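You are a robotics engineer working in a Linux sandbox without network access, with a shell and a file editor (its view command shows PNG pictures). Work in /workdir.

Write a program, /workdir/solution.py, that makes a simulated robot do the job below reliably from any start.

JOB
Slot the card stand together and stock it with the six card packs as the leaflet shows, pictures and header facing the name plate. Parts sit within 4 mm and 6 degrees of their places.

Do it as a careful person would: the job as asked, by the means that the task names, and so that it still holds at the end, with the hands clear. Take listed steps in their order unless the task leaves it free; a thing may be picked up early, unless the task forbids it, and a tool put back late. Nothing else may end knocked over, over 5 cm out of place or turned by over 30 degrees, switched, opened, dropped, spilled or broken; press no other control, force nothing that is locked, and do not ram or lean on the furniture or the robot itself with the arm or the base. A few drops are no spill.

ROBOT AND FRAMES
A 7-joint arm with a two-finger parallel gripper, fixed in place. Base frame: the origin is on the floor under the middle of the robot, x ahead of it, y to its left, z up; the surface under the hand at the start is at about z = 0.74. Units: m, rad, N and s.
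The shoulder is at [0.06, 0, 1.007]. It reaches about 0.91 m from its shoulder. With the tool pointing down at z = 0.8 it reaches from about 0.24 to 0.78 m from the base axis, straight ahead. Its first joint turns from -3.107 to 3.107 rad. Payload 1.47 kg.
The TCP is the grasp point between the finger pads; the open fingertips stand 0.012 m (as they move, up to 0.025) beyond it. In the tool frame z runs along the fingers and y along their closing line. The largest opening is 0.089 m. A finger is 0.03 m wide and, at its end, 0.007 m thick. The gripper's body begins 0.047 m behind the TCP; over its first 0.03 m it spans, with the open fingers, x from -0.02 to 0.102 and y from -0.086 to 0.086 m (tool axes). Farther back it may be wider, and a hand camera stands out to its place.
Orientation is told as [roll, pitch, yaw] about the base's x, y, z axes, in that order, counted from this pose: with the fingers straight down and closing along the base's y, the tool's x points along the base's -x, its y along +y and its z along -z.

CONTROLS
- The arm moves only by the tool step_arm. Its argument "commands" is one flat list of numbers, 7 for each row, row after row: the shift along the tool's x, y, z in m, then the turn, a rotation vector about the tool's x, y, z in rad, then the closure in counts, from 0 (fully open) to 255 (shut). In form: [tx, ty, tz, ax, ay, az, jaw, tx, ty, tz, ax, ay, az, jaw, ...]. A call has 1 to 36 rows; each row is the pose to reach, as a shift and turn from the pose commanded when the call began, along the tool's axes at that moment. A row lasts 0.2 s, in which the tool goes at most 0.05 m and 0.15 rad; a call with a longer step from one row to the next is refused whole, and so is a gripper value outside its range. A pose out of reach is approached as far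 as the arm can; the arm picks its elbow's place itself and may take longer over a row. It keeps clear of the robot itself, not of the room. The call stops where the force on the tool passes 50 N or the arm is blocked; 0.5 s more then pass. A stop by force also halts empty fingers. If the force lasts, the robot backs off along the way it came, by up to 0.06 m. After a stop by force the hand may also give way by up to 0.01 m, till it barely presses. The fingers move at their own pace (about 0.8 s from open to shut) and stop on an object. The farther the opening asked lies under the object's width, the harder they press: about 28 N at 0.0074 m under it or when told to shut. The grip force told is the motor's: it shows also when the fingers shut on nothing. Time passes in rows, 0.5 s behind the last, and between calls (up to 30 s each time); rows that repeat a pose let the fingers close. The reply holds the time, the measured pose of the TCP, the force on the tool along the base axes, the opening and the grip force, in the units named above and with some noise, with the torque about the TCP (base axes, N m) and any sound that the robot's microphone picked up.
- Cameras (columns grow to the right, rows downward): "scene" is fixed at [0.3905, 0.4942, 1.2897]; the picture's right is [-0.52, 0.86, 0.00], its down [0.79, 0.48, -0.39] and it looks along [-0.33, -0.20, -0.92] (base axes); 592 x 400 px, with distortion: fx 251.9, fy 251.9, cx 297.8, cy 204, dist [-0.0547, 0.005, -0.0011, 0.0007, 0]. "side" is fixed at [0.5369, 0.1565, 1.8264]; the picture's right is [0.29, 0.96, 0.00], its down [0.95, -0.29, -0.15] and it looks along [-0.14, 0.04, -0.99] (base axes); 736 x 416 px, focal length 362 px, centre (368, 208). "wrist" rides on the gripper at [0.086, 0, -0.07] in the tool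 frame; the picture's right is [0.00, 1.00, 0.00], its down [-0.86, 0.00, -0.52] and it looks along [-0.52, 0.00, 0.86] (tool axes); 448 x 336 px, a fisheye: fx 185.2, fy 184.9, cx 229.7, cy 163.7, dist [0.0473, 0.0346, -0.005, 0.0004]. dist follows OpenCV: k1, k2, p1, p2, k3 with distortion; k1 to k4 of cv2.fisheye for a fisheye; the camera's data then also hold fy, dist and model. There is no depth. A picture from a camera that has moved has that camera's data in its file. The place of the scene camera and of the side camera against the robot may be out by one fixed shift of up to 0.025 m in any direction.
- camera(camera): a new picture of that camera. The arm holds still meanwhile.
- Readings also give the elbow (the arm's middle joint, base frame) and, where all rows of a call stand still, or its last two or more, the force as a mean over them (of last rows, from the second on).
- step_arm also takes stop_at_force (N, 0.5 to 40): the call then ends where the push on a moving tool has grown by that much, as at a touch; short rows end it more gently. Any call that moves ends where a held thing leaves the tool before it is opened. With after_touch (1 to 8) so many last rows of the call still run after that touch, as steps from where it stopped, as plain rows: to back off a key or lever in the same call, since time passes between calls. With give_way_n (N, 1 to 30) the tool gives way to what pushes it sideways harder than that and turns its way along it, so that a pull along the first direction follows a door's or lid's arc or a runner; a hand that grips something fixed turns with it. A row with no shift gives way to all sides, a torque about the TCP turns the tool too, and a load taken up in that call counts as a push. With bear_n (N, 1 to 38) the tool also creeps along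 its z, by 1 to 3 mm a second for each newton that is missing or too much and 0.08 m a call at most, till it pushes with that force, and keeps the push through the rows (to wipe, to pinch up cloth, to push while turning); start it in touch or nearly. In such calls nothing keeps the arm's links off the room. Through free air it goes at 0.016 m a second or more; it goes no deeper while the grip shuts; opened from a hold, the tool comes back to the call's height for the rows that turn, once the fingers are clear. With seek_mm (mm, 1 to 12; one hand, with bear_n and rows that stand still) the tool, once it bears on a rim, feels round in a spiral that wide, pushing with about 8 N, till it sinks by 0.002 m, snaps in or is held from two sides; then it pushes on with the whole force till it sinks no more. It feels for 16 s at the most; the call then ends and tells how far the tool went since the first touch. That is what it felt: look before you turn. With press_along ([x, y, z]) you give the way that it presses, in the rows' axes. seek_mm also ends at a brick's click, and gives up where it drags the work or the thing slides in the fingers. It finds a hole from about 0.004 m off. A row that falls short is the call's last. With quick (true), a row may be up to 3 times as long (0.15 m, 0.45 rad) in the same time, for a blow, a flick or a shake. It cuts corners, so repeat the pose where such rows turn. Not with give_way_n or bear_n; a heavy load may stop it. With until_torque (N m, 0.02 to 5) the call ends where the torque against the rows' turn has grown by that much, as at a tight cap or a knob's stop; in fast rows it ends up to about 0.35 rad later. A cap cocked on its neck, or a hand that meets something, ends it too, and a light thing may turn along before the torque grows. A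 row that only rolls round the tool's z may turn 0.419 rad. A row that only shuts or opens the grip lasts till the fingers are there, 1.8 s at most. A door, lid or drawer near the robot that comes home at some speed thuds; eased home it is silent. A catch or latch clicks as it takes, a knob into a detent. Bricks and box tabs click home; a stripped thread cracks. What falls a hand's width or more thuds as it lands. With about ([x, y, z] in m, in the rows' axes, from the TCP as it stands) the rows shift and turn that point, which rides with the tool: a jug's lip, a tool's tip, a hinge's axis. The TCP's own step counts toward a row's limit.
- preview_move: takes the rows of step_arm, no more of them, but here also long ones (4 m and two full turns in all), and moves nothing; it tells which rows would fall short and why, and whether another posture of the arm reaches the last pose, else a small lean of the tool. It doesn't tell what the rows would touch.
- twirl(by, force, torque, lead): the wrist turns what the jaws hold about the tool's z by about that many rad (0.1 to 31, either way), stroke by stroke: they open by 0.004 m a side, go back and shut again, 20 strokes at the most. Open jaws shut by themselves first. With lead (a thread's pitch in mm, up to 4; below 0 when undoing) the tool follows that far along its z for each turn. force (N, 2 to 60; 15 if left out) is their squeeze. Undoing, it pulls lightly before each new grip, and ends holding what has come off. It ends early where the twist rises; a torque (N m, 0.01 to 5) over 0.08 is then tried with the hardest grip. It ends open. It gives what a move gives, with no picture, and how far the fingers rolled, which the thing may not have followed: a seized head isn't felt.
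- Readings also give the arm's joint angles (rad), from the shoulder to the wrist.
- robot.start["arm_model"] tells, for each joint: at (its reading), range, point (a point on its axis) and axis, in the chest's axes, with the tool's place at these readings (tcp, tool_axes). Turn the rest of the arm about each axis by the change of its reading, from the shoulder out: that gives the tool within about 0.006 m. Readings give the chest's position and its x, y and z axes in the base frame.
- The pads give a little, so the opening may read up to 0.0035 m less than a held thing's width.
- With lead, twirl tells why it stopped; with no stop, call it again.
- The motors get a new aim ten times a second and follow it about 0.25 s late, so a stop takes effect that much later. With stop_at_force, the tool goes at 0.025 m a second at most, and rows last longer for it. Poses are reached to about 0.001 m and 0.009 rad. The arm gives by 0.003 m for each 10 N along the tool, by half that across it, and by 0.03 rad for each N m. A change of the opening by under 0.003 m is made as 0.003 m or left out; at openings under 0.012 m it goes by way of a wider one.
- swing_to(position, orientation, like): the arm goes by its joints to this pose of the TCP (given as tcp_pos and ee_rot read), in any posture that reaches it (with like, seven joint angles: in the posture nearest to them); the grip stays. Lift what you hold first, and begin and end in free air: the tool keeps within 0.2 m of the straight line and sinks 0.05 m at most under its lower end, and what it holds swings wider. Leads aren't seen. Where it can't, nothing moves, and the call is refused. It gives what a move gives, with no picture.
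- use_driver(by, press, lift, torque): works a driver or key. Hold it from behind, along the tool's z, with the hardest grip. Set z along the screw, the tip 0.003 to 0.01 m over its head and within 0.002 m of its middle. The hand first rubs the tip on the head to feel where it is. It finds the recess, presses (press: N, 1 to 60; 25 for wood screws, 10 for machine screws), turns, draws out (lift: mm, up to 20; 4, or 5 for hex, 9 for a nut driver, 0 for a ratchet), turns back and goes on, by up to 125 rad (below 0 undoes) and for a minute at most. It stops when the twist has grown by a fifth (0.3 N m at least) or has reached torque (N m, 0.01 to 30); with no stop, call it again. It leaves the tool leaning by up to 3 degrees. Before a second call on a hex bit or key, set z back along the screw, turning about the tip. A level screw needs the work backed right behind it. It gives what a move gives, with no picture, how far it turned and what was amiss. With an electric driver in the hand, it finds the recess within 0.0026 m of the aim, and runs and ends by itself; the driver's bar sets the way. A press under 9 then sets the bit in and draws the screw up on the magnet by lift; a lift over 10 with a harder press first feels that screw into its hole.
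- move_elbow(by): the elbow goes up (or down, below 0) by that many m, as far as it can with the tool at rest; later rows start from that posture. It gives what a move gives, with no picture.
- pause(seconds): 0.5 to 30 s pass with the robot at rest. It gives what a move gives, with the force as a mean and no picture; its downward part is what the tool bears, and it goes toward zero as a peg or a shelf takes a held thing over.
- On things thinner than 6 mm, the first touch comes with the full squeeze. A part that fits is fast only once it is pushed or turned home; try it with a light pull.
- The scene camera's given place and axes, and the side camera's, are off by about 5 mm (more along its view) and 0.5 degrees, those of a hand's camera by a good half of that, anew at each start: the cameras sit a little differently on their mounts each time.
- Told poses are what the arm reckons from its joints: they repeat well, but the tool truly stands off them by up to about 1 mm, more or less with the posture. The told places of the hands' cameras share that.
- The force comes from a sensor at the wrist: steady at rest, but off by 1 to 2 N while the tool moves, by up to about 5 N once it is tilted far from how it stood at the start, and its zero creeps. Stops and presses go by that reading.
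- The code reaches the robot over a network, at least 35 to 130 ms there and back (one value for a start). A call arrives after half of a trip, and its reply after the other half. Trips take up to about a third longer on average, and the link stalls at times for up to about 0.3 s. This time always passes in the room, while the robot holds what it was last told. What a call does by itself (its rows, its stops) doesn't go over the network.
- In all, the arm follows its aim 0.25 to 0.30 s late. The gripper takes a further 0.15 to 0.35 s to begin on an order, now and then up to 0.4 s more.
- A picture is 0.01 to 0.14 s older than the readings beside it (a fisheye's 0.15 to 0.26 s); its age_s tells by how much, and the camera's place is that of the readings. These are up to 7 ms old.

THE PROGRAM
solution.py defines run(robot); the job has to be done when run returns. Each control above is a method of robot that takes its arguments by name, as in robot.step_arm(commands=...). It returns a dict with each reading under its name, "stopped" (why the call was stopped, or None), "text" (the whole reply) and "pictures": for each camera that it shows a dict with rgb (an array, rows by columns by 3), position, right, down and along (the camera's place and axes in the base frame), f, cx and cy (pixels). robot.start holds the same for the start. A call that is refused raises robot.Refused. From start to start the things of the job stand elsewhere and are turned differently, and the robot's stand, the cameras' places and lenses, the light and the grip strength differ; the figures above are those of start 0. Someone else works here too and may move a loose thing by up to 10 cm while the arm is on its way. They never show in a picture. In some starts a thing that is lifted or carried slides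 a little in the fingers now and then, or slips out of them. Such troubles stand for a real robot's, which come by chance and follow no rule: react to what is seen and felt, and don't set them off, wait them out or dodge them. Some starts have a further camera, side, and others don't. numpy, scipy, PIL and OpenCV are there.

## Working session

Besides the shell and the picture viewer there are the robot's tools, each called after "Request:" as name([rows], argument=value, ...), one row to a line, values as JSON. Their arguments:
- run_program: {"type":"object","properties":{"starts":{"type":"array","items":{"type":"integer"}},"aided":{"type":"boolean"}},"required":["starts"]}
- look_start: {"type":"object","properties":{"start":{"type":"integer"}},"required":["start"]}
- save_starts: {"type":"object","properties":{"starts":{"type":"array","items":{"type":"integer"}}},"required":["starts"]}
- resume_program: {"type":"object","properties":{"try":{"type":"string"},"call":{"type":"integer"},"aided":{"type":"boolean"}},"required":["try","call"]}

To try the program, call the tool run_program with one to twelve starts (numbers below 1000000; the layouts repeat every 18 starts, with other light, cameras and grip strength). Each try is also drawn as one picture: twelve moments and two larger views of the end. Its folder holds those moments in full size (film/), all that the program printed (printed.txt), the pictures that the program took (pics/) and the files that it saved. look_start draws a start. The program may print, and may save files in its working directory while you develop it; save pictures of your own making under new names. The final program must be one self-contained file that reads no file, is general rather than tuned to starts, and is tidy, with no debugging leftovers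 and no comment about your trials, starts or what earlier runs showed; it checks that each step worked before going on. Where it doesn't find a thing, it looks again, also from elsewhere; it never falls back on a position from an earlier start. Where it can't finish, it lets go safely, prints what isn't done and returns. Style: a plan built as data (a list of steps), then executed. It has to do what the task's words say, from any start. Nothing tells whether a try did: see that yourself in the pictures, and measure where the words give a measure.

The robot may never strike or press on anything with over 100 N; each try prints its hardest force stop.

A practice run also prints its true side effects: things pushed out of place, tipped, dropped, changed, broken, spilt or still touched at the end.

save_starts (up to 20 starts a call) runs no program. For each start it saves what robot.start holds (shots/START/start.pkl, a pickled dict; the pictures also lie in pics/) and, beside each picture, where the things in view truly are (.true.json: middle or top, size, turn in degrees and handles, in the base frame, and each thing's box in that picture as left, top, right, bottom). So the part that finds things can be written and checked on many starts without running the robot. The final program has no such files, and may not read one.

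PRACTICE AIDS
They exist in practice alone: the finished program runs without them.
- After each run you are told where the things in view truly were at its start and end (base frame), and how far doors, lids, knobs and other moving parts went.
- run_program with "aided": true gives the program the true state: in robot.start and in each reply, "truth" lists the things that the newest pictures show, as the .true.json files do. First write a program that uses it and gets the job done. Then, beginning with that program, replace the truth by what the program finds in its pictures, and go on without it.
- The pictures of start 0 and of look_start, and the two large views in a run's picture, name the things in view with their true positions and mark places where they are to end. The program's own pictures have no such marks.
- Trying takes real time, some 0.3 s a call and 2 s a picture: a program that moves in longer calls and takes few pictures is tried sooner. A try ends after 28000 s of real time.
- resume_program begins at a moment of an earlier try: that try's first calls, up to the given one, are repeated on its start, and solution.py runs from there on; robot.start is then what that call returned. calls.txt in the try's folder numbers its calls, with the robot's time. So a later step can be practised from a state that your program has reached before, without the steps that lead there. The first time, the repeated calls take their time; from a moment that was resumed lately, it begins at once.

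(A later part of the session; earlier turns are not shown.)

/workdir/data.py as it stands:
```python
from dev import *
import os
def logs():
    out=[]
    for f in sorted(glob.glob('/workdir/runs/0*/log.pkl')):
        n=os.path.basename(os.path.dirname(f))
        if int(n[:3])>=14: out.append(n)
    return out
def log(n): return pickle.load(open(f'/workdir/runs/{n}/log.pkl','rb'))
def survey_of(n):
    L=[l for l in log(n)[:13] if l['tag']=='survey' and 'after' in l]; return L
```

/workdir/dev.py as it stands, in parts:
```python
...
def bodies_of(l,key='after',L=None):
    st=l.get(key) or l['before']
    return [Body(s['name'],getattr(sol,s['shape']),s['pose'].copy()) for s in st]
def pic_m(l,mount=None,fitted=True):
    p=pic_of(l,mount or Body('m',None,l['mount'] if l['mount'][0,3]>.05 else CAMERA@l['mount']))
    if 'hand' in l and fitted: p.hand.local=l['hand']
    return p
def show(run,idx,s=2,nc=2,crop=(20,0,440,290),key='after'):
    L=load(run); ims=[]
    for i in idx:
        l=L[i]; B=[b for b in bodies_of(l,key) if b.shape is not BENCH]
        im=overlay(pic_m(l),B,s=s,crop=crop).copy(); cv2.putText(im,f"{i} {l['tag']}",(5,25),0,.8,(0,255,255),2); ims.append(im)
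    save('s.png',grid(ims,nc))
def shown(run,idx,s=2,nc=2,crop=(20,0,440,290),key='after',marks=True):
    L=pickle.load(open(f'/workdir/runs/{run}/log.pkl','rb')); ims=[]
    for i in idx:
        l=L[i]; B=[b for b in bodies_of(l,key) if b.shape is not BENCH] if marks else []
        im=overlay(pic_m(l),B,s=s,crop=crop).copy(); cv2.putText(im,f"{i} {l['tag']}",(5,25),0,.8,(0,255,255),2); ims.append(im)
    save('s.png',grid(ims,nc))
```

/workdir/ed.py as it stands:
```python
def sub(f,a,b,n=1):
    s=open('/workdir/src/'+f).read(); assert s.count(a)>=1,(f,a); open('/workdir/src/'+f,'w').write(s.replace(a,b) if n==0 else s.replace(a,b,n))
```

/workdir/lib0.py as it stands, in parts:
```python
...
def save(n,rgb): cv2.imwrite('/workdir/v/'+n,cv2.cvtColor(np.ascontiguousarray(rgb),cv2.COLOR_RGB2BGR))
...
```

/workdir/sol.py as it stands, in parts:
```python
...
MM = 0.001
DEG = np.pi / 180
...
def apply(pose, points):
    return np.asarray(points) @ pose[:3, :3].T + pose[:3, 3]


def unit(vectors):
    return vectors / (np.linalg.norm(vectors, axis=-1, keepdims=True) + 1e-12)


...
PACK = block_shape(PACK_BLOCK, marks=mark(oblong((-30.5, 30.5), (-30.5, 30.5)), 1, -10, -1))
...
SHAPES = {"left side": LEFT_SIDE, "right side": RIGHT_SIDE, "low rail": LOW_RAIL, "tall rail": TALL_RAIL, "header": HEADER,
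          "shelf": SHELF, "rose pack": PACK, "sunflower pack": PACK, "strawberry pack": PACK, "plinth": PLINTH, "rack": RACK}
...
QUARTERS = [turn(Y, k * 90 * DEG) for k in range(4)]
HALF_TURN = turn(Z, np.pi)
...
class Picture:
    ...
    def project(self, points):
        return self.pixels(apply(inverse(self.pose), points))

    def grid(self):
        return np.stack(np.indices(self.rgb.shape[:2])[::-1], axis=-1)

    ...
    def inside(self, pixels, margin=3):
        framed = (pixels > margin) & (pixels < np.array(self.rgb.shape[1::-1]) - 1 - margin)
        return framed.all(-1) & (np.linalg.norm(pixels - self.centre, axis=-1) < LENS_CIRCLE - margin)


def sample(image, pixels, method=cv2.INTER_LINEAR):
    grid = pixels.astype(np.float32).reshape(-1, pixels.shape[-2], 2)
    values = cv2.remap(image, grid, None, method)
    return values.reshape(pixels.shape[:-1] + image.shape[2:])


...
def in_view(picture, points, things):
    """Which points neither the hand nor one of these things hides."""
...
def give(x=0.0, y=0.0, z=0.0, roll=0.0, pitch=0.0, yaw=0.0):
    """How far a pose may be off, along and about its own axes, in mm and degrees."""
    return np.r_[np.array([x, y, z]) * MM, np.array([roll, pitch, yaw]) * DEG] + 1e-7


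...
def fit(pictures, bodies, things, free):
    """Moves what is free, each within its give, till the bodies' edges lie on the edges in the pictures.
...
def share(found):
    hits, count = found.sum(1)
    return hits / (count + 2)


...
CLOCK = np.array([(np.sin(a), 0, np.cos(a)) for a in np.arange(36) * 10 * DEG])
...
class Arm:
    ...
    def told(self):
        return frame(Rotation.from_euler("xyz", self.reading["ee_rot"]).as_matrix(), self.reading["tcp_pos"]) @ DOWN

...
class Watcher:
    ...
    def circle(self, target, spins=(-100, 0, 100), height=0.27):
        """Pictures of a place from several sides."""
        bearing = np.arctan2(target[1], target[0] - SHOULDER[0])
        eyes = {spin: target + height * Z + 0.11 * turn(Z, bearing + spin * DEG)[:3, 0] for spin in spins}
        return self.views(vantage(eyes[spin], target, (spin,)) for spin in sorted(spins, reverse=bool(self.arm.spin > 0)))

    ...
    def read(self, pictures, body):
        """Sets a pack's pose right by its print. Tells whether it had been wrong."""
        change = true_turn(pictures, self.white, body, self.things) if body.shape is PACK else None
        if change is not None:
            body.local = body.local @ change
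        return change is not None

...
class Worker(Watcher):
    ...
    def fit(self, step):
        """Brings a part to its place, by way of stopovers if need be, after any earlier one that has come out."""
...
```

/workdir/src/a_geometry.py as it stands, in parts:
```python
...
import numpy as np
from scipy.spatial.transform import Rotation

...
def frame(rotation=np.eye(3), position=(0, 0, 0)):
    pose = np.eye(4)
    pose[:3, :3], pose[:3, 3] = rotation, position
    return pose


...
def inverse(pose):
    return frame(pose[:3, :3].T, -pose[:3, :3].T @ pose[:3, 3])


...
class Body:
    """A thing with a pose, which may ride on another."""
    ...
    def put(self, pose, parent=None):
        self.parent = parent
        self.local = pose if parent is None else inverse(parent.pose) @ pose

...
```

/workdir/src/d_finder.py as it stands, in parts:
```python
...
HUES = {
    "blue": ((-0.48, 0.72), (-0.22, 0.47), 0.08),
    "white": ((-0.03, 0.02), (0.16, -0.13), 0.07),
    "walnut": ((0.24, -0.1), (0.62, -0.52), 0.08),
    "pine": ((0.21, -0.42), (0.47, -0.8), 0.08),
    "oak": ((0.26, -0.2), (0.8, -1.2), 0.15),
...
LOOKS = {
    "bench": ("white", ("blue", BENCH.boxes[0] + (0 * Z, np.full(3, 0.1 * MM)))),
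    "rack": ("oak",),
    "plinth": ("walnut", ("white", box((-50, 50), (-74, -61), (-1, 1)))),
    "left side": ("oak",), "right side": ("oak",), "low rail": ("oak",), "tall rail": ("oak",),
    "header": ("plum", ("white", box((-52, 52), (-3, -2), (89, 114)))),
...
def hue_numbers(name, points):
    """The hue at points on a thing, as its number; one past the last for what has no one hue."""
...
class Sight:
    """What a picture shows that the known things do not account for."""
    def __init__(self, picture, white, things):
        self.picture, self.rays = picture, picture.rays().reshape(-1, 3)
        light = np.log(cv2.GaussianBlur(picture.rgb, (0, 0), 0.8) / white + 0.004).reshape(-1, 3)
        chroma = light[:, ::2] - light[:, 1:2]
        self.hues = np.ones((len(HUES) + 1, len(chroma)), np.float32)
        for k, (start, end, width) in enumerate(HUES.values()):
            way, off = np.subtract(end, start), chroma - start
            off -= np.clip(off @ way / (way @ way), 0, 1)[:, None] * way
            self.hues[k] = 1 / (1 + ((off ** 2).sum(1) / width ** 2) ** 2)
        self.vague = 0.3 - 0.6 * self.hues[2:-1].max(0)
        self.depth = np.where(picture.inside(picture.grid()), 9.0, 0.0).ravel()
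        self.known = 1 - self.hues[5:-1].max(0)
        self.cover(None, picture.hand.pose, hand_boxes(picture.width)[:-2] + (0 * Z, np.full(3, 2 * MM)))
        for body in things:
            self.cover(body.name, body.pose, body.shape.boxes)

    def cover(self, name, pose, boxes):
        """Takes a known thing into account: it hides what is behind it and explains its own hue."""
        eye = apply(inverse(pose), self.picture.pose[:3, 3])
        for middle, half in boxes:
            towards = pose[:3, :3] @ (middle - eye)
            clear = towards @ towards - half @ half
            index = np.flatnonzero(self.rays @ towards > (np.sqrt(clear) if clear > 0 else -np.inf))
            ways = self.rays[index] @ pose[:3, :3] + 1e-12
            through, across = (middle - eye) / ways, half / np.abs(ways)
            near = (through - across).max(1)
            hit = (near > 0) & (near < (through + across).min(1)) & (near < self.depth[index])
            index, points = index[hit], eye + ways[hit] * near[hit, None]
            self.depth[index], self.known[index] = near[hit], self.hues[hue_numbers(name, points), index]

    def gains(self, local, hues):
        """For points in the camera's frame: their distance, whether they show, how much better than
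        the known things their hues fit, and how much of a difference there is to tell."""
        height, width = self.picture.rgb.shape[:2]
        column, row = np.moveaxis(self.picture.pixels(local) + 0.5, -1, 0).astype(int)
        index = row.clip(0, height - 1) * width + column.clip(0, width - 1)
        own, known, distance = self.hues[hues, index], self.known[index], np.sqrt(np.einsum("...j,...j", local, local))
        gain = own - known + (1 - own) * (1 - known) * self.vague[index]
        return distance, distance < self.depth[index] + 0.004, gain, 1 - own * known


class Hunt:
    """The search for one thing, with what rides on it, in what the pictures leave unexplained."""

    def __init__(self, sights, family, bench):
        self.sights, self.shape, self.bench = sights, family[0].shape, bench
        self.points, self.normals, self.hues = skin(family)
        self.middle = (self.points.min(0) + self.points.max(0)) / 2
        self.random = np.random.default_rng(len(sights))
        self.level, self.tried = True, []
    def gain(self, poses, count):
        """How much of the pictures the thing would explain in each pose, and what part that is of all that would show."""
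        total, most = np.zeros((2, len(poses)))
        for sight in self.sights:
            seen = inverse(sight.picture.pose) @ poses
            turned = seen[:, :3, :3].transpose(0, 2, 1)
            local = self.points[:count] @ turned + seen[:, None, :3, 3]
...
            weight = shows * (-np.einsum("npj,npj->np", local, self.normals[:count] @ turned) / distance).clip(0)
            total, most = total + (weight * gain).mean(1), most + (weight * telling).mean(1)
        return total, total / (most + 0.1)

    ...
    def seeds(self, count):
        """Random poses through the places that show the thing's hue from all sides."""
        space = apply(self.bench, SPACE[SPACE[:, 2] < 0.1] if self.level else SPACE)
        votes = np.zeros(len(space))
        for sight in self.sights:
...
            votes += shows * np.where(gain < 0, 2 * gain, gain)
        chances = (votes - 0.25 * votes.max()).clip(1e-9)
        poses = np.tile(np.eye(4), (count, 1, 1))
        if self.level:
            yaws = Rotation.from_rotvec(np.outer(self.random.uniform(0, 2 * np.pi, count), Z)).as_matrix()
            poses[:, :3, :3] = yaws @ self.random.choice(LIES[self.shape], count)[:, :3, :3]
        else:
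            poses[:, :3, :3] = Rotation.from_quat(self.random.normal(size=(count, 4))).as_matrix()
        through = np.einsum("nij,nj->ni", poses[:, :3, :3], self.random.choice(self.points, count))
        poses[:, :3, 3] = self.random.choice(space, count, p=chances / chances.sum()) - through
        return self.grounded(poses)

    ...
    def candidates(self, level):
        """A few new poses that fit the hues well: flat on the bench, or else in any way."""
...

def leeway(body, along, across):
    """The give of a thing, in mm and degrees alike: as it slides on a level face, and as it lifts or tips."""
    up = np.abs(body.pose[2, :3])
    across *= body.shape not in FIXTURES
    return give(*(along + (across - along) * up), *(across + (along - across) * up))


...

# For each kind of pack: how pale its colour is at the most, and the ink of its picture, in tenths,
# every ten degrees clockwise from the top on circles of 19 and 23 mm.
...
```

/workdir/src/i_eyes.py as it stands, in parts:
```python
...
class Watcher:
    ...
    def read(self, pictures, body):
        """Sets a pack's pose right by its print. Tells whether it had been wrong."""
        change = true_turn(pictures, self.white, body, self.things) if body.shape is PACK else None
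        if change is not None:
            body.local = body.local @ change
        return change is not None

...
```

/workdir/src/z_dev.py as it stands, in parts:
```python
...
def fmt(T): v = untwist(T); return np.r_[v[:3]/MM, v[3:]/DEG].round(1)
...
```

View /workdir/v/s.png

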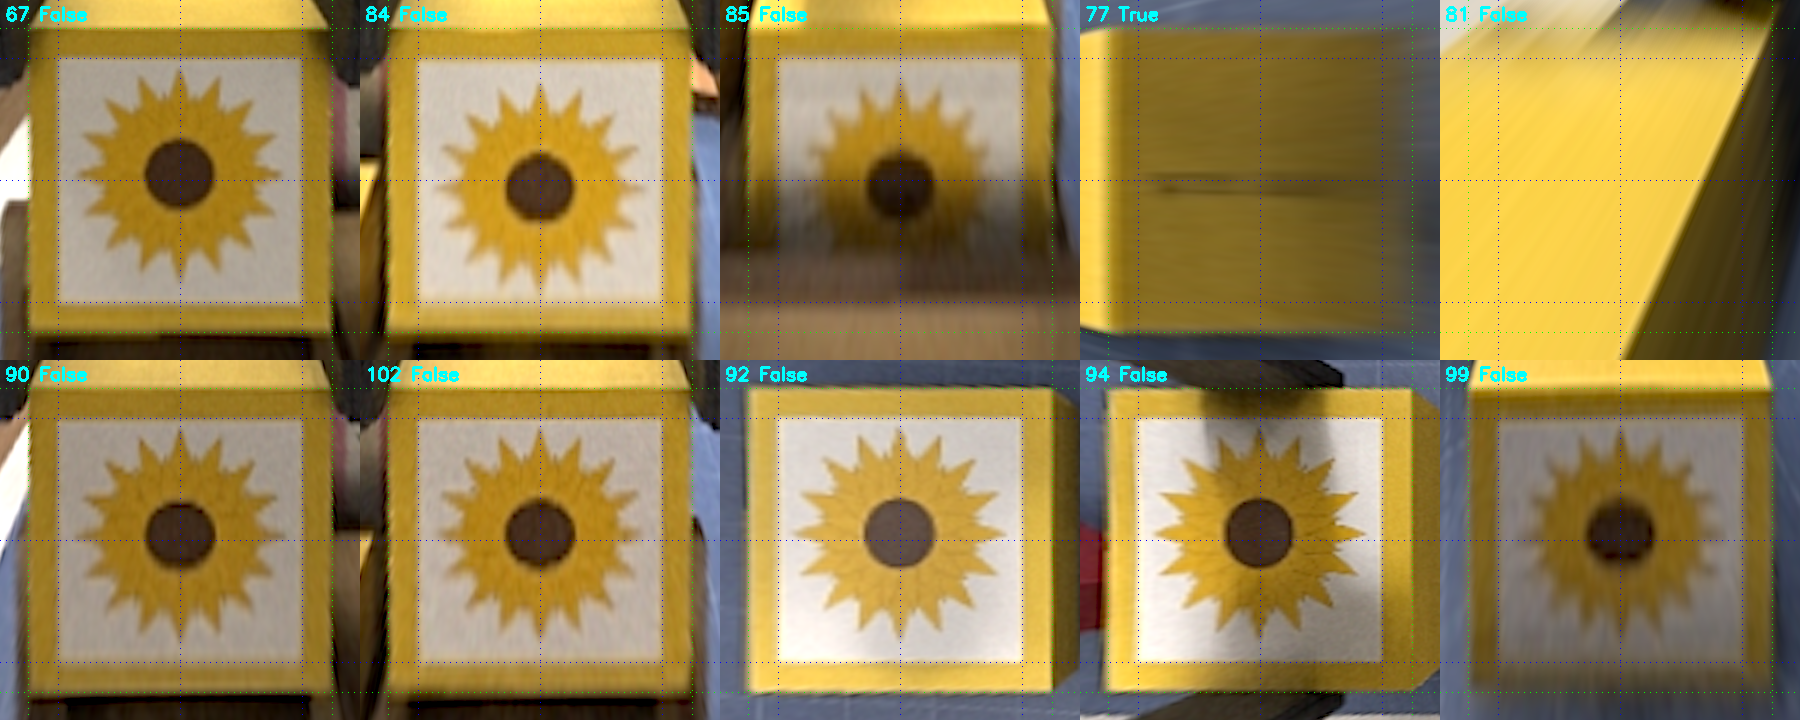

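```bash
cd /workdir && grep -n "strawberry" runs/019_start2/detail.txt | cut -c1-110 | grep -v adjust | tail -24; cat > t29.py <<'E'
from data import *
for kind,n,idx,radii in (('rose','019_start16',[63,64,65],(19,23)),('sun','020_start9',[92,93,94],(8,9.2)),('straw','019_start2',list(map(int,sys.argv[1:])),(19,23))):
    L=log(n); acc=[]
    for i in idx:
        l=L[i]; p=pic_m(l); B=bodies_of(l); b=B[l['index']]; fit([p],[b],B,{b:give(1,1,1,1,1,1)})
        rings=np.vstack([r*CLOCK for r in radii]+[26.5*CLOCK/np.abs(CLOCK).max(1,keepdims=True)])*MM-.0102*Y
        g=sample(p.rgb,p.project(apply(b.pose,rings)).reshape(3,36,2))[...,1]
        paper=np.max([np.roll(g[2],k) for k in range(-2,3)],axis=0); acc.append(1-np.minimum(g[:2]/paper,1))
        print(kind,i,b.name,[''.join(str(int(v)) for v in np.clip(r*10,0,9).round()) for r in acc[-1]])
    print([''.join(str(int(v)) for v in np.clip(r*10,0,9).round()) for r in np.median(acc,0)])
E
```

```text
6:  find strawberry pack True 10 0.29,0.86#1 0.25,0.85#2 0.00,0.00#0 n7 1s [ 731.8 -147.1  749.   -53.3  -86.3
14:read turned strawberry pack
132:** move strawberry pack aside w76 lean 4>0
133:74 t589 take strawberry pack 0.99/145 d[0.4 -1.6 -0.4 4.1 -0.3 0.4] hand[1.3 0.4 1.1] 
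135:75 t594 take strawberry pack 0.96/145 d[0.3 1.5 -0.8 -0.5 0.2 -0.0] hand[-0.0 0.1 0.0] 
136:76 t601 measure_load strawberry pack 0.99/143 d[0.4 0.7 -0.4 -0.8 -0.0 -0.0] hand[-0.1 0.8 0.3] 
138:77 t609 put strawberry pack 0.99/147 d[-0.3 -0.3 0.1 -0.1 -0.3 0.0] hand[-0.3 0.6 0.1] 
139:move strawberry pack final w76 lean 0>0
140:78 t615 take strawberry pack 0.98/119 d[0.6 0.6 0.1 -0.2 -0.0 0.1] hand[-1.0 0.5 0.4] 
142:79 t620 take strawberry pack 0.85/117 d[0.2 -0.1 -0.6 -0.0 0.0 -0.1] hand[-0.3 1.1 -0.0] 
143:80 t633 measure_load strawberry pack 0.90/118 d[-0.3 0.4 -0.5 -0.4 -0.1 0.1] hand[-0.2 0.8 0.3] 
145:81 t642 put strawberry pack 0.96/94 d[-0.3 -0.1 -2.6 -0.1 -0.1 -0.2] hand[-0.5 0.4 0.6] 
146:** move strawberry pack aside w76 lean 28>62
147:82 t661 take strawberry pack 0.98/115 d[-0.1 -0.2 0.2 -0.1 -0.0 -0.0] hand[-0.4 0.7 0.6] 
149:83 t666 take strawberry pack 0.91/99 d[0.1 0.4 -0.5 0.5 -0.1 -0.1] hand[0.0 0.5 0.1] 
150:84 t681 measure_load strawberry pack 0.97/100 d[0.3 0.4 -1.2 0.2 -0.0 -0.1] hand[-0.1 -1.2 1.9] 
152:85 t688 put strawberry pack 0.98/117 d[0.6 -1.1 -0.1 -0.2 -0.0 -0.2] hand[-0.0 -0.7 0.9] 
153:move strawberry pack final w76 lean 0>0
154:86 t696 take strawberry pack 0.98/119 d[-0.4 0.6 0.1 -0.2 -0.0 0.1] hand[-0.5 0.1 0.5] 
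156:87 t701 take strawberry pack 0.86/115 d[0.2 0.9 -0.5 0.3 -0.2 0.0] hand[-0.3 0.2 0.0] 
157:88 t708 measure_load strawberry pack 0.88/117 d[-0.1 0.1 -0.4 -0.2 -0.1 -0.0] hand[-1.0 0.4 1.3] tall rail
159:89 t717 put strawberry pack 0.97/92 d[-0.2 -0.3 -2.6 0.8 0.2 -0.0] hand[-0.9 0.6 1.3] 
213:final strawberry pack [-1.9  0.3  1.2  0.5  0.  -0. ]
214:final strawberry pack [1.  1.1 1.  2.5 0.4 0.1]
```

```bash
cd /workdir && python3 t29.py 74 75 76
```

```text
rose 63 rose pack ['111277762321100005775110000057771122', '111227712321000001650110000007710121']
rose 64 rose pack ['013388870232222226775111000057770000', '003348710122111222661111110007710000']
rose 65 rose pack ['221188882100000004675000001288884333', '210018701100000000660000011348944332']
['111288872221100005775110000057771122', '111228711121000001660110010007710121']
sun 92 sunflower pack ['999999999998876665666677888999999999', '999998887766555654556666666678889999']
sun 93 sunflower pack ['888888888897766654446567778899999999', '998888845465555664445555556667889999']
sun 94 sunflower pack ['999999999999874434678888999999999999', '999999998887763335778877777788999999']
['999999999998876654666677888999999999', '999998887766555654556666666678889999']
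straw 74 strawberry pack ['568612999967500675068799991058676508', '117111664001000200101138738027044000']
straw 75 strawberry pack ['338700899986600757077799980067675207', '007010023001010100004268757043041000']
straw 76 strawberry pack ['007800999996700757077799980066764006', '016110003001011200004368667050060000']
['338700999986600757077799980067675207', '017110023001010200004268757043041000']
```

```bash
cd /workdir && python3 - <<'E'
s=open('src/d_finder.py').read()
i=s.index('# For each kind of pack: how pale')
s=s[:i]+'''# For each kind of pack: how pale its colour is at the most, and the ink of its picture in tenths, every ten degrees
# clockwise from the top on two circles (mm). The sunflower's heart sits a little above the middle.
PRINTS = {
    "rose pack": (0.55, {19: "000288870000000005775000000057770000", 23: "000028710000000001660000000007710000"}),
    "sunflower pack": (0.27, {8: "999999999887665555555556678899999999", 9: "999998876555555555555555555567889999"}),
    "strawberry pack": (0.3, {19: "338700999986600757077799980067675207", 23: "017110023001010200004268757043041000"}),
}
CLOCK = np.array([(np.sin(a), 0, np.cos(a)) for a in np.arange(36) * 10 * DEG])
MARGIN = 28 * CLOCK / np.abs(CLOCK).max(1, keepdims=True)


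def true_turn(pictures, white, body, things):
    """The turn that brings a pack's pose in line with its printed front, or None if the pictures ask for none."""
    palest, circles = PRINTS[body.name]
    spots = np.vstack([*(radius * CLOCK for radius in circles), MARGIN]) * MM - 0.0102 * Y
    inks, scores = np.array([list(map(int, circle)) for circle in circles.values()]) / 10, np.zeros((2, 4))
    for picture, (side, flip) in itertools.product(pictures, enumerate((np.eye(4), HALF_TURN))):
        pose, eye = body.pose @ flip, picture.pose[:3, 3]
        points, sight = apply(pose, spots), pose[:3, 3] - eye
        pixels, facing = picture.project(points), unit(sight) @ pose[:3, 1]
        shows = (picture.inside(pixels) & in_view(picture, points, [b for b in things if b is not body])).reshape(3, 36)
        if facing < 0.25 or shows[2].sum() < 8:
            continue
        colours = sample(picture.rgb, pixels.reshape(3, 36, 2)) / white + 1e-4
        sharpness = facing / np.linalg.norm(sight)
        front = np.median((colours.min(-1) / colours.max(-1))[2, shows[2]]) > palest
        scores[side] += min(1, 0.3 * sharpness) * (1 if front else -1)
        paper = np.max([np.roll(colours[2, :, 1] * shows[2], k) for k in range(-2, 3)], axis=0)
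        clear = shows[:2] & (paper > 0)
        if front and clear.any(1).all():
            def pattern(ink):
                return np.concatenate([row[ok] - row[ok].mean() for row, ok in zip(ink, clear)])
            seen = pattern(-np.minimum(colours[:2, :, 1] / (paper + 1e-6), 1))
            misfits = np.array([((seen - pattern(np.roll(inks, 9 * k, axis=1))) ** 2).sum() for k in range(4)])
            scores[side] -= min(1, 0.15 * sharpness) ** 2 * clear.mean() * (misfits - misfits.min()) / (72 * inks.var())
    scores[:, 0] += 0.1
    side, quarter = np.unravel_index(scores.argmax(), scores.shape)
    true_turn.scores = scores
    return (np.eye(4), HALF_TURN)[side] @ QUARTERS[quarter] if side or quarter else None
'''
open('src/d_finder.py','w').write(s)
E
cat > t30.py <<'E'
from data import *
import collections
R=collections.defaultdict(list)
for n in logs():
    if int(n[:3])<19: continue
    L=log(n); S=survey_of(n); P=[pic_m(l) for l in S]; B=bodies_of(S[-1]); white=L[-1]['white']
    def margin(P,b,B):
        true_turn(P,white,b,B); s=true_turn.scores; return s[0,0]-.1-s[0,1:].max(), s[0].max()-s[1].max()
    for b in B:
        if b.shape is PACK: R[b.name[:4],'survey'].append((*margin(P,b,B),n,0))
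    for i,l in enumerate(L):
        if 'index' in l and 'pack' in l['name']:
            B=bodies_of(l); b=B[l['index']]; p=pic_m(l); fit([p],[b],B,{b:give(1,1,1,1,1,1)}); R[b.name[:4],l['tag']].append((*margin([p],b,B),n,i))
    P=[pic_m(l) for l in L[-3:]]; B=bodies_of(L[-1],'before')
    for b in B:
        if b.shape is PACK: R[b.name[:4],'inspect'].append((*margin(P,b,B),n,0))
for k,v in sorted(R.items()):
    a=np.array([x[:2] for x in v]); print(k,len(v),np.percentile(a[:,0],[0,10,50,90]).round(2),np.percentile(a[:,1],[0,10,50]).round(2),[(x[2][2:],x[3],round(x[0],2),round(x[1],2)) for x in v if min(x[:2])<-.04].__repr__().replace('np.float64',''))
E
python3 t30.py
```

```text
('rose', 'inspect') 19 [0.   0.   0.   0.07] [-0.9  -0.86  0.  ] [('0_start0', 0, (0.0), (-0.54)), ('0_start0', 0, (0.0), (-0.58)), ('0_start4', 0, (0.0), (-0.85)), ('0_start4', 0, (0.0), (-0.86)), ('0_start8', 0, (0.0), (-0.87)), ('0_start8', 0, (0.0), (-0.85)), ('0_start9', 0, (0.0), (-0.9))]
('rose', 'measure_load') 24 [0.   0.   0.76 0.85] [0. 0. 1.] []
('rose', 'put') 23 [0.   0.   0.1  0.14] [0.  0.  0.8] []
('rose', 'survey') 20 [0.   0.   0.04 0.21] [0.47 0.81 1.46] []
('rose', 'take') 53 [0.   0.   0.28 0.76] [-0.87  0.    0.81] [('9_start16', 51, (0.0), (-0.87))]
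('stra', 'inspect') 20 [0.   0.   0.   0.01] [0. 0. 0.] []
('stra', 'measure_load') 23 [0.   0.   0.47 0.99] [0. 0. 1.] []
('stra', 'put') 23 [0.   0.   0.08 0.16] [0.   0.   0.76] []
('stra', 'survey') 20 [0.   0.   0.   0.09] [0.46 1.06 1.36] []
('stra', 'take') 47 [-0.43  0.    0.16  0.65] [0.   0.   0.87] [('0_start8', 79, (-0.43), (0.9))]
('sunf', 'inspect') 20 [-0.    0.    0.    0.02] [0.   0.   0.33] []
('sunf', 'measure_load') 21 [-1.32  0.    0.53  0.91] [0. 0. 1.] [('0_start4', 84, (-1.32), (0.9))]
('sunf', 'put') 21 [-0.09  0.    0.13  0.28] [0.   0.46 0.77] [('0_start4', 85, (-0.09), (0.68))]
('sunf', 'survey') 20 [0.   0.   0.04 0.18] [0.28 0.84 1.44] []
('sunf', 'take') 44 [-1.06  0.    0.34  1.04] [0.   0.   0.89] [('0_start4', 82, (-0.11), (0.65)), ('0_start4', 83, (-1.06), (0.9))]
```

```bash
cd /workdir && python3 -c "
from dev import *
shown('019_start16',[51,52],s=2,nc=2,marks=False); import cv2; a=cv2.imread('v/s.png')
shown('020_start8',[79,-2],s=2,nc=2,marks=False); b=cv2.imread('v/s.png'); cv2.imwrite('v/s.png',np.vstack([a,b]))"; grep -n "^51 " -B3 -A3 runs/019_start16/detail.txt | cut -c1-150;  grep -n "^79 " -B3 -A3 runs/020_start8/detail.txt | cut -c1-150; grep "rose" runs/019_start16/detail.txt | head -5 | cut -c1-150
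```

```text
88-  feel True 0.6 0.1 -7.8 0.0 0.2 0.3 | -0.9 -0.6 1.2
89-50 t344 put shelf 0.92/84 d[-0.1 -0.7 0.9 0.2 0.1 -0.3] hand[-0.2 0.4 0.2] 
90-move rose pack final w76 lean 0>0
91:51 t355 take rose pack 0.98/112 d[-0.0 -0.1 0.1 0.1 -0.0 0.5] hand[0.4 -1.4 0.8] 
92-** read turned rose pack
93-move rose pack final w76 lean 0>0
94-52 t362 take rose pack 0.98/99 d[0.1 0.1 0.0 -0.1 -0.0 -0.5] hand[-0.3 0.4 0.5] 
140-  feel True -3.5 -0.5 -4.6 -0.1 0.1 -0.1 | 0.0 0.0 0.1
141-78 t596 put strawberry pack 0.99/144 d[-0.4 2.0 -0.1 -0.2 -0.0 -0.2] hand[-1.3 0.0 0.2] 
142-move strawberry pack final w76 lean 15>15
143:79 t604 take strawberry pack 0.99/215 d[0.8 0.3 0.1 0.2 -0.1 0.2] hand[-1.4 -0.7 1.0] left side:0.49
144-** read turned strawberry pack
145-move strawberry pack final w76 lean 15>15
146-80 t610 take strawberry pack 0.98/130 d[-0.8 0.5 0.1 -0.2 -0.1 0.1] hand[0.1 -0.5 0.4] 
  find rose pack True 10 0.60,0.95#2 0.58,0.96#1 0.53,0.96#5 n7 1s [ 552.3 -456.3  751.4  -73.4   62.7  -64.4]
  find rose pack True 10 0.57,0.96#1 0.53,0.96#2 0.00,0.00#0 n7 1s [ 425.3 -258.7  784.6  132.5 -120.9    0.5]
read turned rose pack
adjust 10 #11 0.6 3.7 -2.4 -0.3 -0.0 -0.1 rack:0.97 low :0.97 tall:0.87 tall:0.94 left:0.86 righ:0.88 head:0.90 plin:1.00 stra:0.97 stra:0.96 sunf:0.9
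move rose pack final w76 lean 0>0
```

View /workdir/v/s.png

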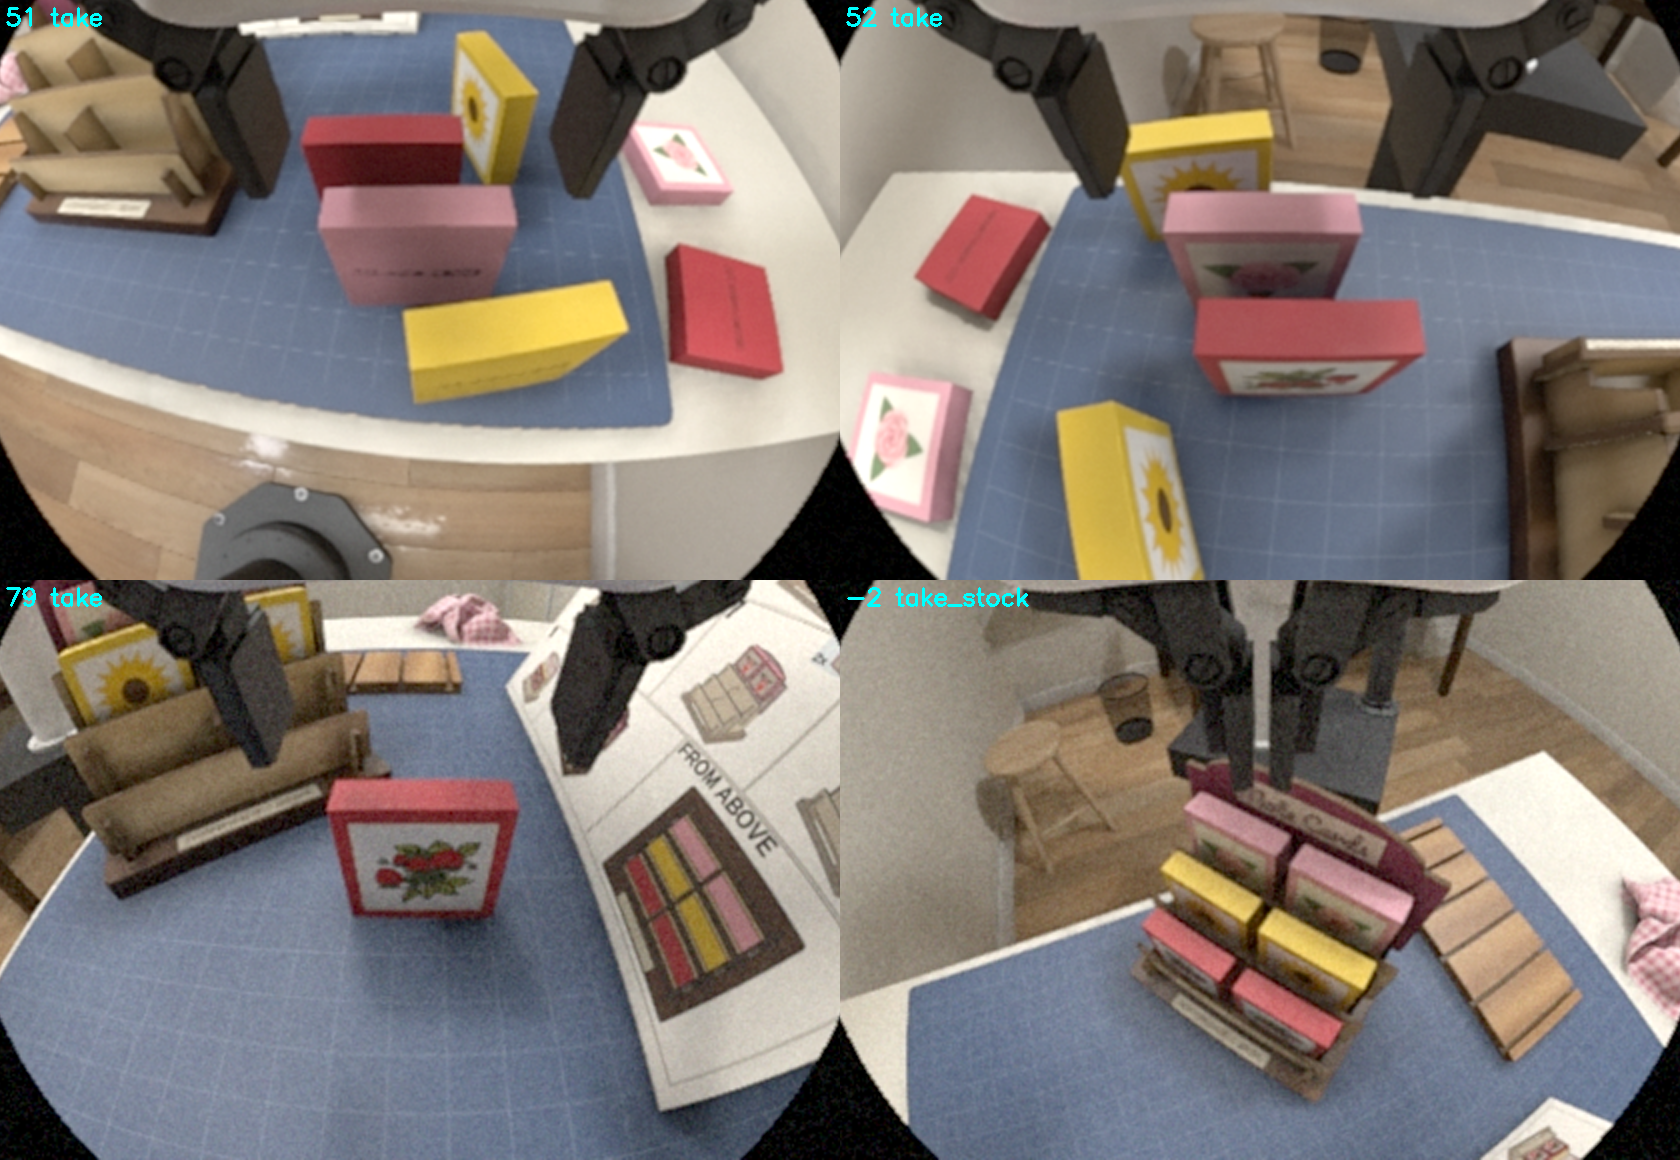

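```bash
cd /workdir && python3 - <<'E'
s=open('src/d_finder.py').read()
i=s.index('# For each kind of pack: how pale')
s=s[:i]+'''# The ink of each picture in tenths, every ten degrees clockwise from the top on two circles (mm).
# The sunflower's heart sits a little above the middle.
PRINTS = {
    "rose pack": {19: "000288870000000005775000000057770000", 23: "000028710000000001660000000007710000"},
    "sunflower pack": {8: "999999999887665555555556678899999999", 9: "999998876555555555555555555567889999"},
    "strawberry pack": {19: "338700999986600757077799980067675207", 23: "017110023001010200004268757043041000"},
}
CLOCK = np.array([(np.sin(a), 0, np.cos(a)) for a in np.arange(36) * 10 * DEG])
SQUARE = CLOCK / np.abs(CLOCK).max(1, keepdims=True)


def true_turn(pictures, body, things):
    """The turn that brings a pack's pose in line with its printed front, or None if the pictures ask for none."""
    circles, hue = PRINTS[body.name], np.array(HUES[LOOKS[body.name][0]][0])
    spots = np.vstack([*(radius * CLOCK for radius in circles), 27 * SQUARE, 34 * SQUARE]) * MM - 0.0102 * Y
    inks, scores = np.array([list(map(int, circle)) for circle in circles.values()]) / 10, np.zeros((2, 4))
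    for picture, (side, flip) in itertools.product(pictures, enumerate((np.eye(4), HALF_TURN))):
        pose, eye = body.pose @ flip, picture.pose[:3, 3]
        points, sight = apply(pose, spots), pose[:3, 3] - eye
        pixels, facing = picture.project(points), unit(sight) @ pose[:3, 1]
        shows = (picture.inside(pixels) & in_view(picture, points, [b for b in things if b is not body])).reshape(4, 36)
        rim, sharpness = shows[2] & shows[3], facing / np.linalg.norm(sight)
        if facing < 0.25 or rim.sum() < 8:
            continue
        colours = sample(picture.rgb, pixels.reshape(4, 36, 2)) + 0.5
        tint = np.log(colours[3, rim] / colours[2, rim])
        framed = np.median((tint[:, ::2] - tint[:, 1:2]) @ hue) / (hue @ hue)
        scores[side] += min(1, 0.3 * sharpness) * np.clip(5 * framed - 1, -1, 1)
        paper = np.max([np.roll(colours[2, :, 1] * shows[2], k) for k in range(-2, 3)], axis=0)
        clear = shows[:2] & (paper > 0)
        if framed > 0.2 and clear.any(1).all():
            def pattern(ink):
                return np.concatenate([row[ok] - row[ok].mean() for row, ok in zip(ink, clear)])
            seen = pattern(-np.minimum(colours[:2, :, 1] / (paper + 1e-6), 1))
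            misfits = np.array([((seen - pattern(np.roll(inks, 9 * k, axis=1))) ** 2).sum() for k in range(4)])
            scores[side] -= min(1, 0.15 * sharpness) ** 2 * clear.mean() * (misfits - misfits.min()) / (72 * inks.var())
    scores[0] += 0.15
    scores[:, 0] += 0.1
    side, quarter = np.unravel_index(scores.argmax(), scores.shape)
    true_turn.scores = scores
    return (np.eye(4), HALF_TURN)[side] @ QUARTERS[quarter] if side or quarter else None
'''
open('src/d_finder.py','w').write(s)
from ed import sub
sub('i_eyes.py','true_turn(pictures, self.white, body, self.things)','true_turn(pictures, body, self.things)')
E
sed -i 's/true_turn(P,white,b,B)/true_turn(P,b,B)/; s/s\[0\].max()-s\[1\].max()/s[0].max()-.15-s[1].max()/' t30.py; python3 t30.py
```

```text
('rose', 'inspect') 19 [0.   0.   0.05 0.09] [0.   0.   0.58] []
('rose', 'measure_load') 24 [0.   0.   0.74 0.84] [0. 0. 1.] []
('rose', 'put') 23 [0.   0.   0.1  0.14] [0.  0.  0.8] []
('rose', 'survey') 20 [0.   0.   0.04 0.21] [-0.91  0.73  1.43] [('9_start16', 0, (0.0), (-0.91))]
('rose', 'take') 53 [0.   0.   0.28 0.75] [-0.87  0.    0.81] [('9_start16', 51, (0.0), (-0.87))]
('stra', 'inspect') 20 [0.   0.   0.   0.01] [0. 0. 0.] []
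('stra', 'measure_load') 23 [0.   0.   0.45 0.96] [0. 0. 1.] []
('stra', 'put') 23 [0.   0.   0.08 0.16] [0.   0.   0.76] []
('stra', 'survey') 20 [0.   0.   0.   0.09] [0.46 0.64 1.26] []
('stra', 'take') 47 [-0.44  0.    0.15  0.65] [0.   0.   0.87] [('0_start8', 79, (-0.44), (0.9))]
('sunf', 'inspect') 20 [0.   0.   0.   0.04] [0.   0.   0.23] []
('sunf', 'measure_load') 21 [-1.3   0.    0.52  0.91] [0. 0. 1.] [('0_start4', 84, (-1.3), (0.9))]
('sunf', 'put') 21 [-0.07  0.    0.13  0.28] [0.   0.46 0.77] [('0_start4', 85, (-0.07), (0.7))]
('sunf', 'survey') 20 [0.   0.   0.04 0.17] [0.28 0.62 1.28] []
('sunf', 'take') 44 [-1.02  0.    0.33  1.01] [0.   0.   0.89] [('0_start4', 82, (-0.11), (0.65)), ('0_start4', 83, (-1.02), (0.9))]
```

```bash
cd /workdir && sed -i 's/scores\[:, 0\] += 0.1$/scores[:, 0] += 0.05/' src/d_finder.py && python3 - <<'E'
from data import *
L=log('020_start14')
for t in L[18]['truth']:
    if 'shelf' in t['name'] or 'side' in t['name']: print(t)
L=log('019_start10')
for t in L[3]['truth']:
    if 'straw' in t['name']: print(t)
E
```

```text
{'name': 'stepped side', 'centre': [0.392, 0.38, 0.824], 'size': [0.012, 0.13, 0.144], 'yaw': -134.0, 'tilt': 0, 'foot_top_z': [0.752, 0.896]}
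{'name': 'stepped side', 'centre': [0.435, 0.425, 0.824], 'size': [0.012, 0.13, 0.144], 'yaw': -134.0, 'tilt': 0, 'foot_top_z': [0.752, 0.896]}
{'name': 'divided shelf', 'centre': [0.796, 0.08, 0.772], 'size': [0.162, 0.029, 0.053], 'yaw': -44.0, 'tilt': 0, 'foot_top_z': [0.746, 0.799]}
{'name': 'divided shelf', 'centre': [0.502, 0.158, 0.778], 'size': [0.162, 0.029, 0.053], 'yaw': 92.0, 'tilt': 90, 'foot_top_z': [0.764, 0.793]}
{'name': 'divided shelf', 'centre': [0.658, 0.296, 0.772], 'size': [0.162, 0.029, 0.053], 'yaw': -44.0, 'tilt': 0, 'foot_top_z': [0.746, 0.799]}
{'name': 'strawberry card pack', 'centre': [0.598, 0.054, 0.784], 'size': [0.076, 0.02, 0.076], 'yaw': -74.0, 'tilt': 0, 'foot_top_z': [0.746, 0.822]}
{'name': 'strawberry card pack', 'centre': [0.699, -0.126, 0.783], 'size': [0.076, 0.02, 0.076], 'yaw': 102.0, 'tilt': 8, 'foot_top_z': [0.74, 0.826]}
```

```bash
cd /workdir && python3 - <<'E'
from ed import sub
# ---- finder
sub('a_geometry.py','from scipy.spatial.transform','from scipy.ndimage import distance_transform_edt\nfrom scipy.spatial.transform')
sub('d_finder.py','''        self.known = 1 - self.hues[5:-1].max(0)
''','''        self.known, self.faces = 1 - self.hues[5:-1].max(0), np.zeros(len(chroma), np.float32)
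''')
sub('d_finder.py','''            self.depth[index], self.known[index] = near[hit], self.hues[hue_numbers(name, points), index]

''','''            self.depth[index], self.known[index] = near[hit], self.hues[hue_numbers(name, points), index]
            plain = name in LOOKS and name not in PRINTS
            self.faces[index] = plain * (self.faces.max() + 1 + (through - across)[hit].argmax(1))

    def lookup(self, local):
        """For points in the camera's frame: their pixels' numbers, their distances and whether they show."""
        height, width = self.picture.rgb.shape[:2]
        column, row = np.moveaxis(self.picture.pixels(local) + 0.5, -1, 0).astype(int)
        index = row.clip(0, height - 1) * width + column.clip(0, width - 1)
        distance = np.sqrt(np.einsum("...j,...j", local, local))
        return index, distance, distance < self.depth[index] + 0.004

''')
s=open('src/d_finder.py').read()
i=s.index('    def gains(self'); j=s.index('class Hunt')
s=s[:i]+'''    def gains(self, index, hues):
        """How much better than the known things these hues fit at these pixels, and how far that can be told."""
        own, known = self.hues[hues, index], self.known[index]
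        return own - known + (1 - own) * (1 - known) * self.vague[index], 1 - own * known

    def strange_edges(self):
        """For each pixel: whether a new edge could be told there, how far off the nearest one is, in pixels,
        and the normal of the plane through that edge and the eye, in the camera's frame."""
        picture, size = self.picture, self.picture.rgb.shape[:2]
        light = np.log(cv2.GaussianBlur(picture.rgb, (0, 0), 0.6) + 3)
        slope = ((np.gradient(light, axis=1) + 1j * np.gradient(light, axis=0)) ** 2).sum(-1)
        slope = cv2.GaussianBlur(slope.real, (0, 0), 0.9) + 1j * cv2.GaussianBlur(slope.imag, (0, 0), 0.9)
        strength, angle = np.sqrt(np.abs(slope)).astype(np.float32), np.angle(slope) / 2
        across = np.dstack([np.cos(angle), np.sin(angle)])
        ridge = strength >= np.maximum(*(sample(strength, picture.grid() + way * across) for way in (1, -1)))
        faces = self.faces.reshape(size)
        telling = (faces > 0) & (cv2.morphologyEx(faces, cv2.MORPH_GRADIENT, np.ones((3, 3))) == 0)
        edges = telling & ridge & (strength > 0.03 + 2 * np.median(strength[telling])) & (self.hues[0].reshape(size) < 0.7)
        rays = (self.rays @ picture.pose[:3, :3]).reshape(*size, 3)
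        along = np.gradient(rays, axis=0) * across[..., :1] - np.gradient(rays, axis=1) * across[..., 1:]
        distance, nearest = distance_transform_edt(~edges, return_indices=True)
        return telling.ravel(), distance.ravel(), unit(np.cross(rays, along))[tuple(nearest)].reshape(-1, 3)


'''+s[j:]
s=s.replace('''            distance, shows, gain, telling = sight.gains(local, self.hues[:count])
''','''            index, distance, shows = sight.lookup(local)
            gain, telling = sight.gains(index, self.hues[:count])
''').replace('''            _, shows, gain, _ = sight.gains(apply(inverse(sight.picture.pose), space), np.bincount(self.hues).argmax())
''','''            index, _, shows = sight.lookup(apply(inverse(sight.picture.pose), space))
            gain, _ = sight.gains(index, np.bincount(self.hues).argmax())
''')
s=s.replace('''def leeway(body''','''class Trace(Hunt):
    """The same search by edges instead of hues, for wood that has fallen on wood."""

    def __init__(self, sights, family, bench):
        super().__init__(sights, family, bench)
        self.maps = [sight.strange_edges() for sight in sights]
        self.order = self.random.permutation(len(self.shape.points))

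    def merits(self, poses, count):
        """How much more of the thing's edges would lie on new edges in the pictures than by chance."""
        shape, chosen, total = self.shape, self.order[:count], np.zeros(len(poses))
        for sight, (telling, off, planes) in zip(self.sights, self.maps):
            seen = inverse(sight.picture.pose) @ poses
            turned = seen[:, :3, :3].transpose(0, 2, 1)
            local, tangents = shape.points[chosen] @ turned + seen[:, None, :3, 3], shape.tangents[chosen] @ turned
            index, distance, shows = sight.lookup(local)
            facing = np.minimum(*(np.einsum("npj,npj->np", local, shape.normals[chosen, k] @ turned) for k in (0, 1))) < 0
            length = np.sqrt(1.001 - (np.einsum("npj,npj->np", local, tangents) / distance) ** 2)
            askew = np.einsum("npj,npj->np", planes[index], tangents) / length
            match = 1 / (1 + (off[index] / 1.5) ** 2 + (askew / 0.15) ** 2)
            total += (shows * facing * telling[index] * length * (match - 0.15)).mean(1)
        return total

    def wires(self):
        """Points in space, with their directions, that lie on new edges in three pictures or more."""
        points = []
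        for sight, (_, off, _) in zip(self.sights, self.maps):
            if (off == 0).any():
                index, eye = self.random.choice(np.flatnonzero(off == 0), 60000), sight.picture.pose[:3, 3]
                distance = sight.depth[index] - 0.004 - 0.2 * self.random.random(len(index)) ** 2
                points.append(eye + sight.rays[index] * distance[:, None])
        points, normals = np.vstack([*points, Z]), []
        for sight, (_, off, planes) in zip(self.sights, self.maps):
            index, _, shows = sight.lookup(apply(inverse(sight.picture.pose), points))
            normals.append((shows & (off[index] < 1.1))[:, None] * planes[index] @ sight.picture.pose[:3, :3].T)
        normals = np.stack(normals, axis=1)
        likely = np.argsort(-normals.any(2).sum(1))[:20000]
        points, normals = points[likely], normals[likely]
        spread, axes = np.linalg.eigh(normals.transpose(0, 2, 1) @ normals)
        votes = (normals.any(2) * (np.abs(normals @ axes[..., :1])[..., 0] < 0.07)).sum(1) + spread[:, 1].clip(0, 0.3)
        best = np.argsort(-votes)[:1500]
        return points[best], axes[best, :, 0]

    def seeds(self, count):
        """Random poses that lay an edge of the thing along such a point."""
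        points, ways = self.wires()
        wire, own = self.random.integers(len(points), size=count), self.random.choice(self.order, count)
        frames = []
        for first in (ways[wire] * self.random.choice((1, -1), (count, 1)), self.shape.tangents[own]):
            second = unit(np.cross(first, self.random.normal(size=(count, 3))))
            frames.append(np.stack([first, second, np.cross(first, second)], axis=2))
        poses = np.tile(np.eye(4), (count, 1, 1))
        poses[:, :3, :3] = frames[0] @ frames[1].transpose(0, 2, 1)
        poses[:, :3, 3] = points[wire] - np.einsum("nij,nj->ni", poses[:, :3, :3], self.shape.points[own])
        return poses


def leeway(body''')
open('src/d_finder.py','w').write(s)
E
cat > t31.py <<'E'
from data import *
import time
n=sys.argv[1]; idx=eval(sys.argv[2]); name=sys.argv[3]
L=log(n); P=[pic_m(L[i]) for i in idx]; B=bodies_of(L[idx[0]],'before'); white=L[-1]['white']
S=[Sight(p,white,B) for p in P]; b=Body(name,SHAPES[name],np.eye(4))
t=time.time(); T=Trace(S,[b],B[0].pose); pts,ways=T.wires(); print(time.time()-t)
C=T.candidates(False); print(time.time()-t)
for c in C:
    b.put(c); m0=T.merits(c[None],2000)[0]
    for size in (4,1.5): f=fit(P,[b],B+[b],{b:leeway(b,size,size)})[b]
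    print(round(m0,2),T.merits(b.pose[None],2000).round(2),round(share(f),2),f[1].sum(),np.round(T.gain(b.pose[None],1500),2).ravel(),fmt(b.pose),apply(b.pose,T.middle))
print([(t['centre'],t['tilt']) for t in L[idx[1]]['truth'] if name.split()[-1] in t['name']])
ims=[]
for p,(tel,off,pl) in zip(P,T.maps):
    im=(np.clip(p.rgb/np.percentile(p.rgb,99.5),0,1)**.4*255).astype(np.uint8); im[(off==0).reshape(im.shape[:2])]=(0,255,0)
    im=cv2.resize(im,None,fx=2,fy=2,interpolation=cv2.INTER_NEAREST)
    for q in p.project(pts): cv2.circle(im,tuple((q*2+.5).astype(int).tolist()),0,(255,0,0),-1)
    ims.append(im[:580,40:880][::-1,::-1])
save('s.png',grid(ims[:4],2))
E
python3 t31.py 020_start14 "[17,18,19]" shelf
```

```text
0.23903226852416992
1.343015193939209
0.52 [0.6] 0.96 301.0 [-0.16 -0.27] [526.94 158.22 779.86  71.67 -67.76 -68.16] [0.5   0.157 0.779]
0.31 [0.21] 0.65 125.0 [-0.49 -0.66] [ 487.57  192.67  757.65  -14.11   31.82 -119.66] [0.498 0.185 0.781]
0.32 [0.22] 0.56 157.0 [-0.41 -0.63] [486.08 193.11 755.62  25.32  25.95  58.31] [0.501 0.189 0.777]
0.34 [-0.06] 0.23 144.0 [-0.6 -0.6] [ 506.51  159.77  799.56 -126.65  116.46  -14.28] [0.512 0.159 0.774]
0.33 [-0.03] 0.68 85.0 [-0.43 -0.65] [537.18 160.02 757.51  14.47 -25.42 -79.66] [0.525 0.162 0.781]
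0.29 [0.19] 0.57 80.0 [-0.23 -0.55] [456.51 175.72 755.4  -47.84  84.3  -97.69] [0.479 0.162 0.759]
[([0.796, 0.08, 0.772], 0), ([0.502, 0.158, 0.778], 90), ([0.658, 0.296, 0.772], 0)]
```

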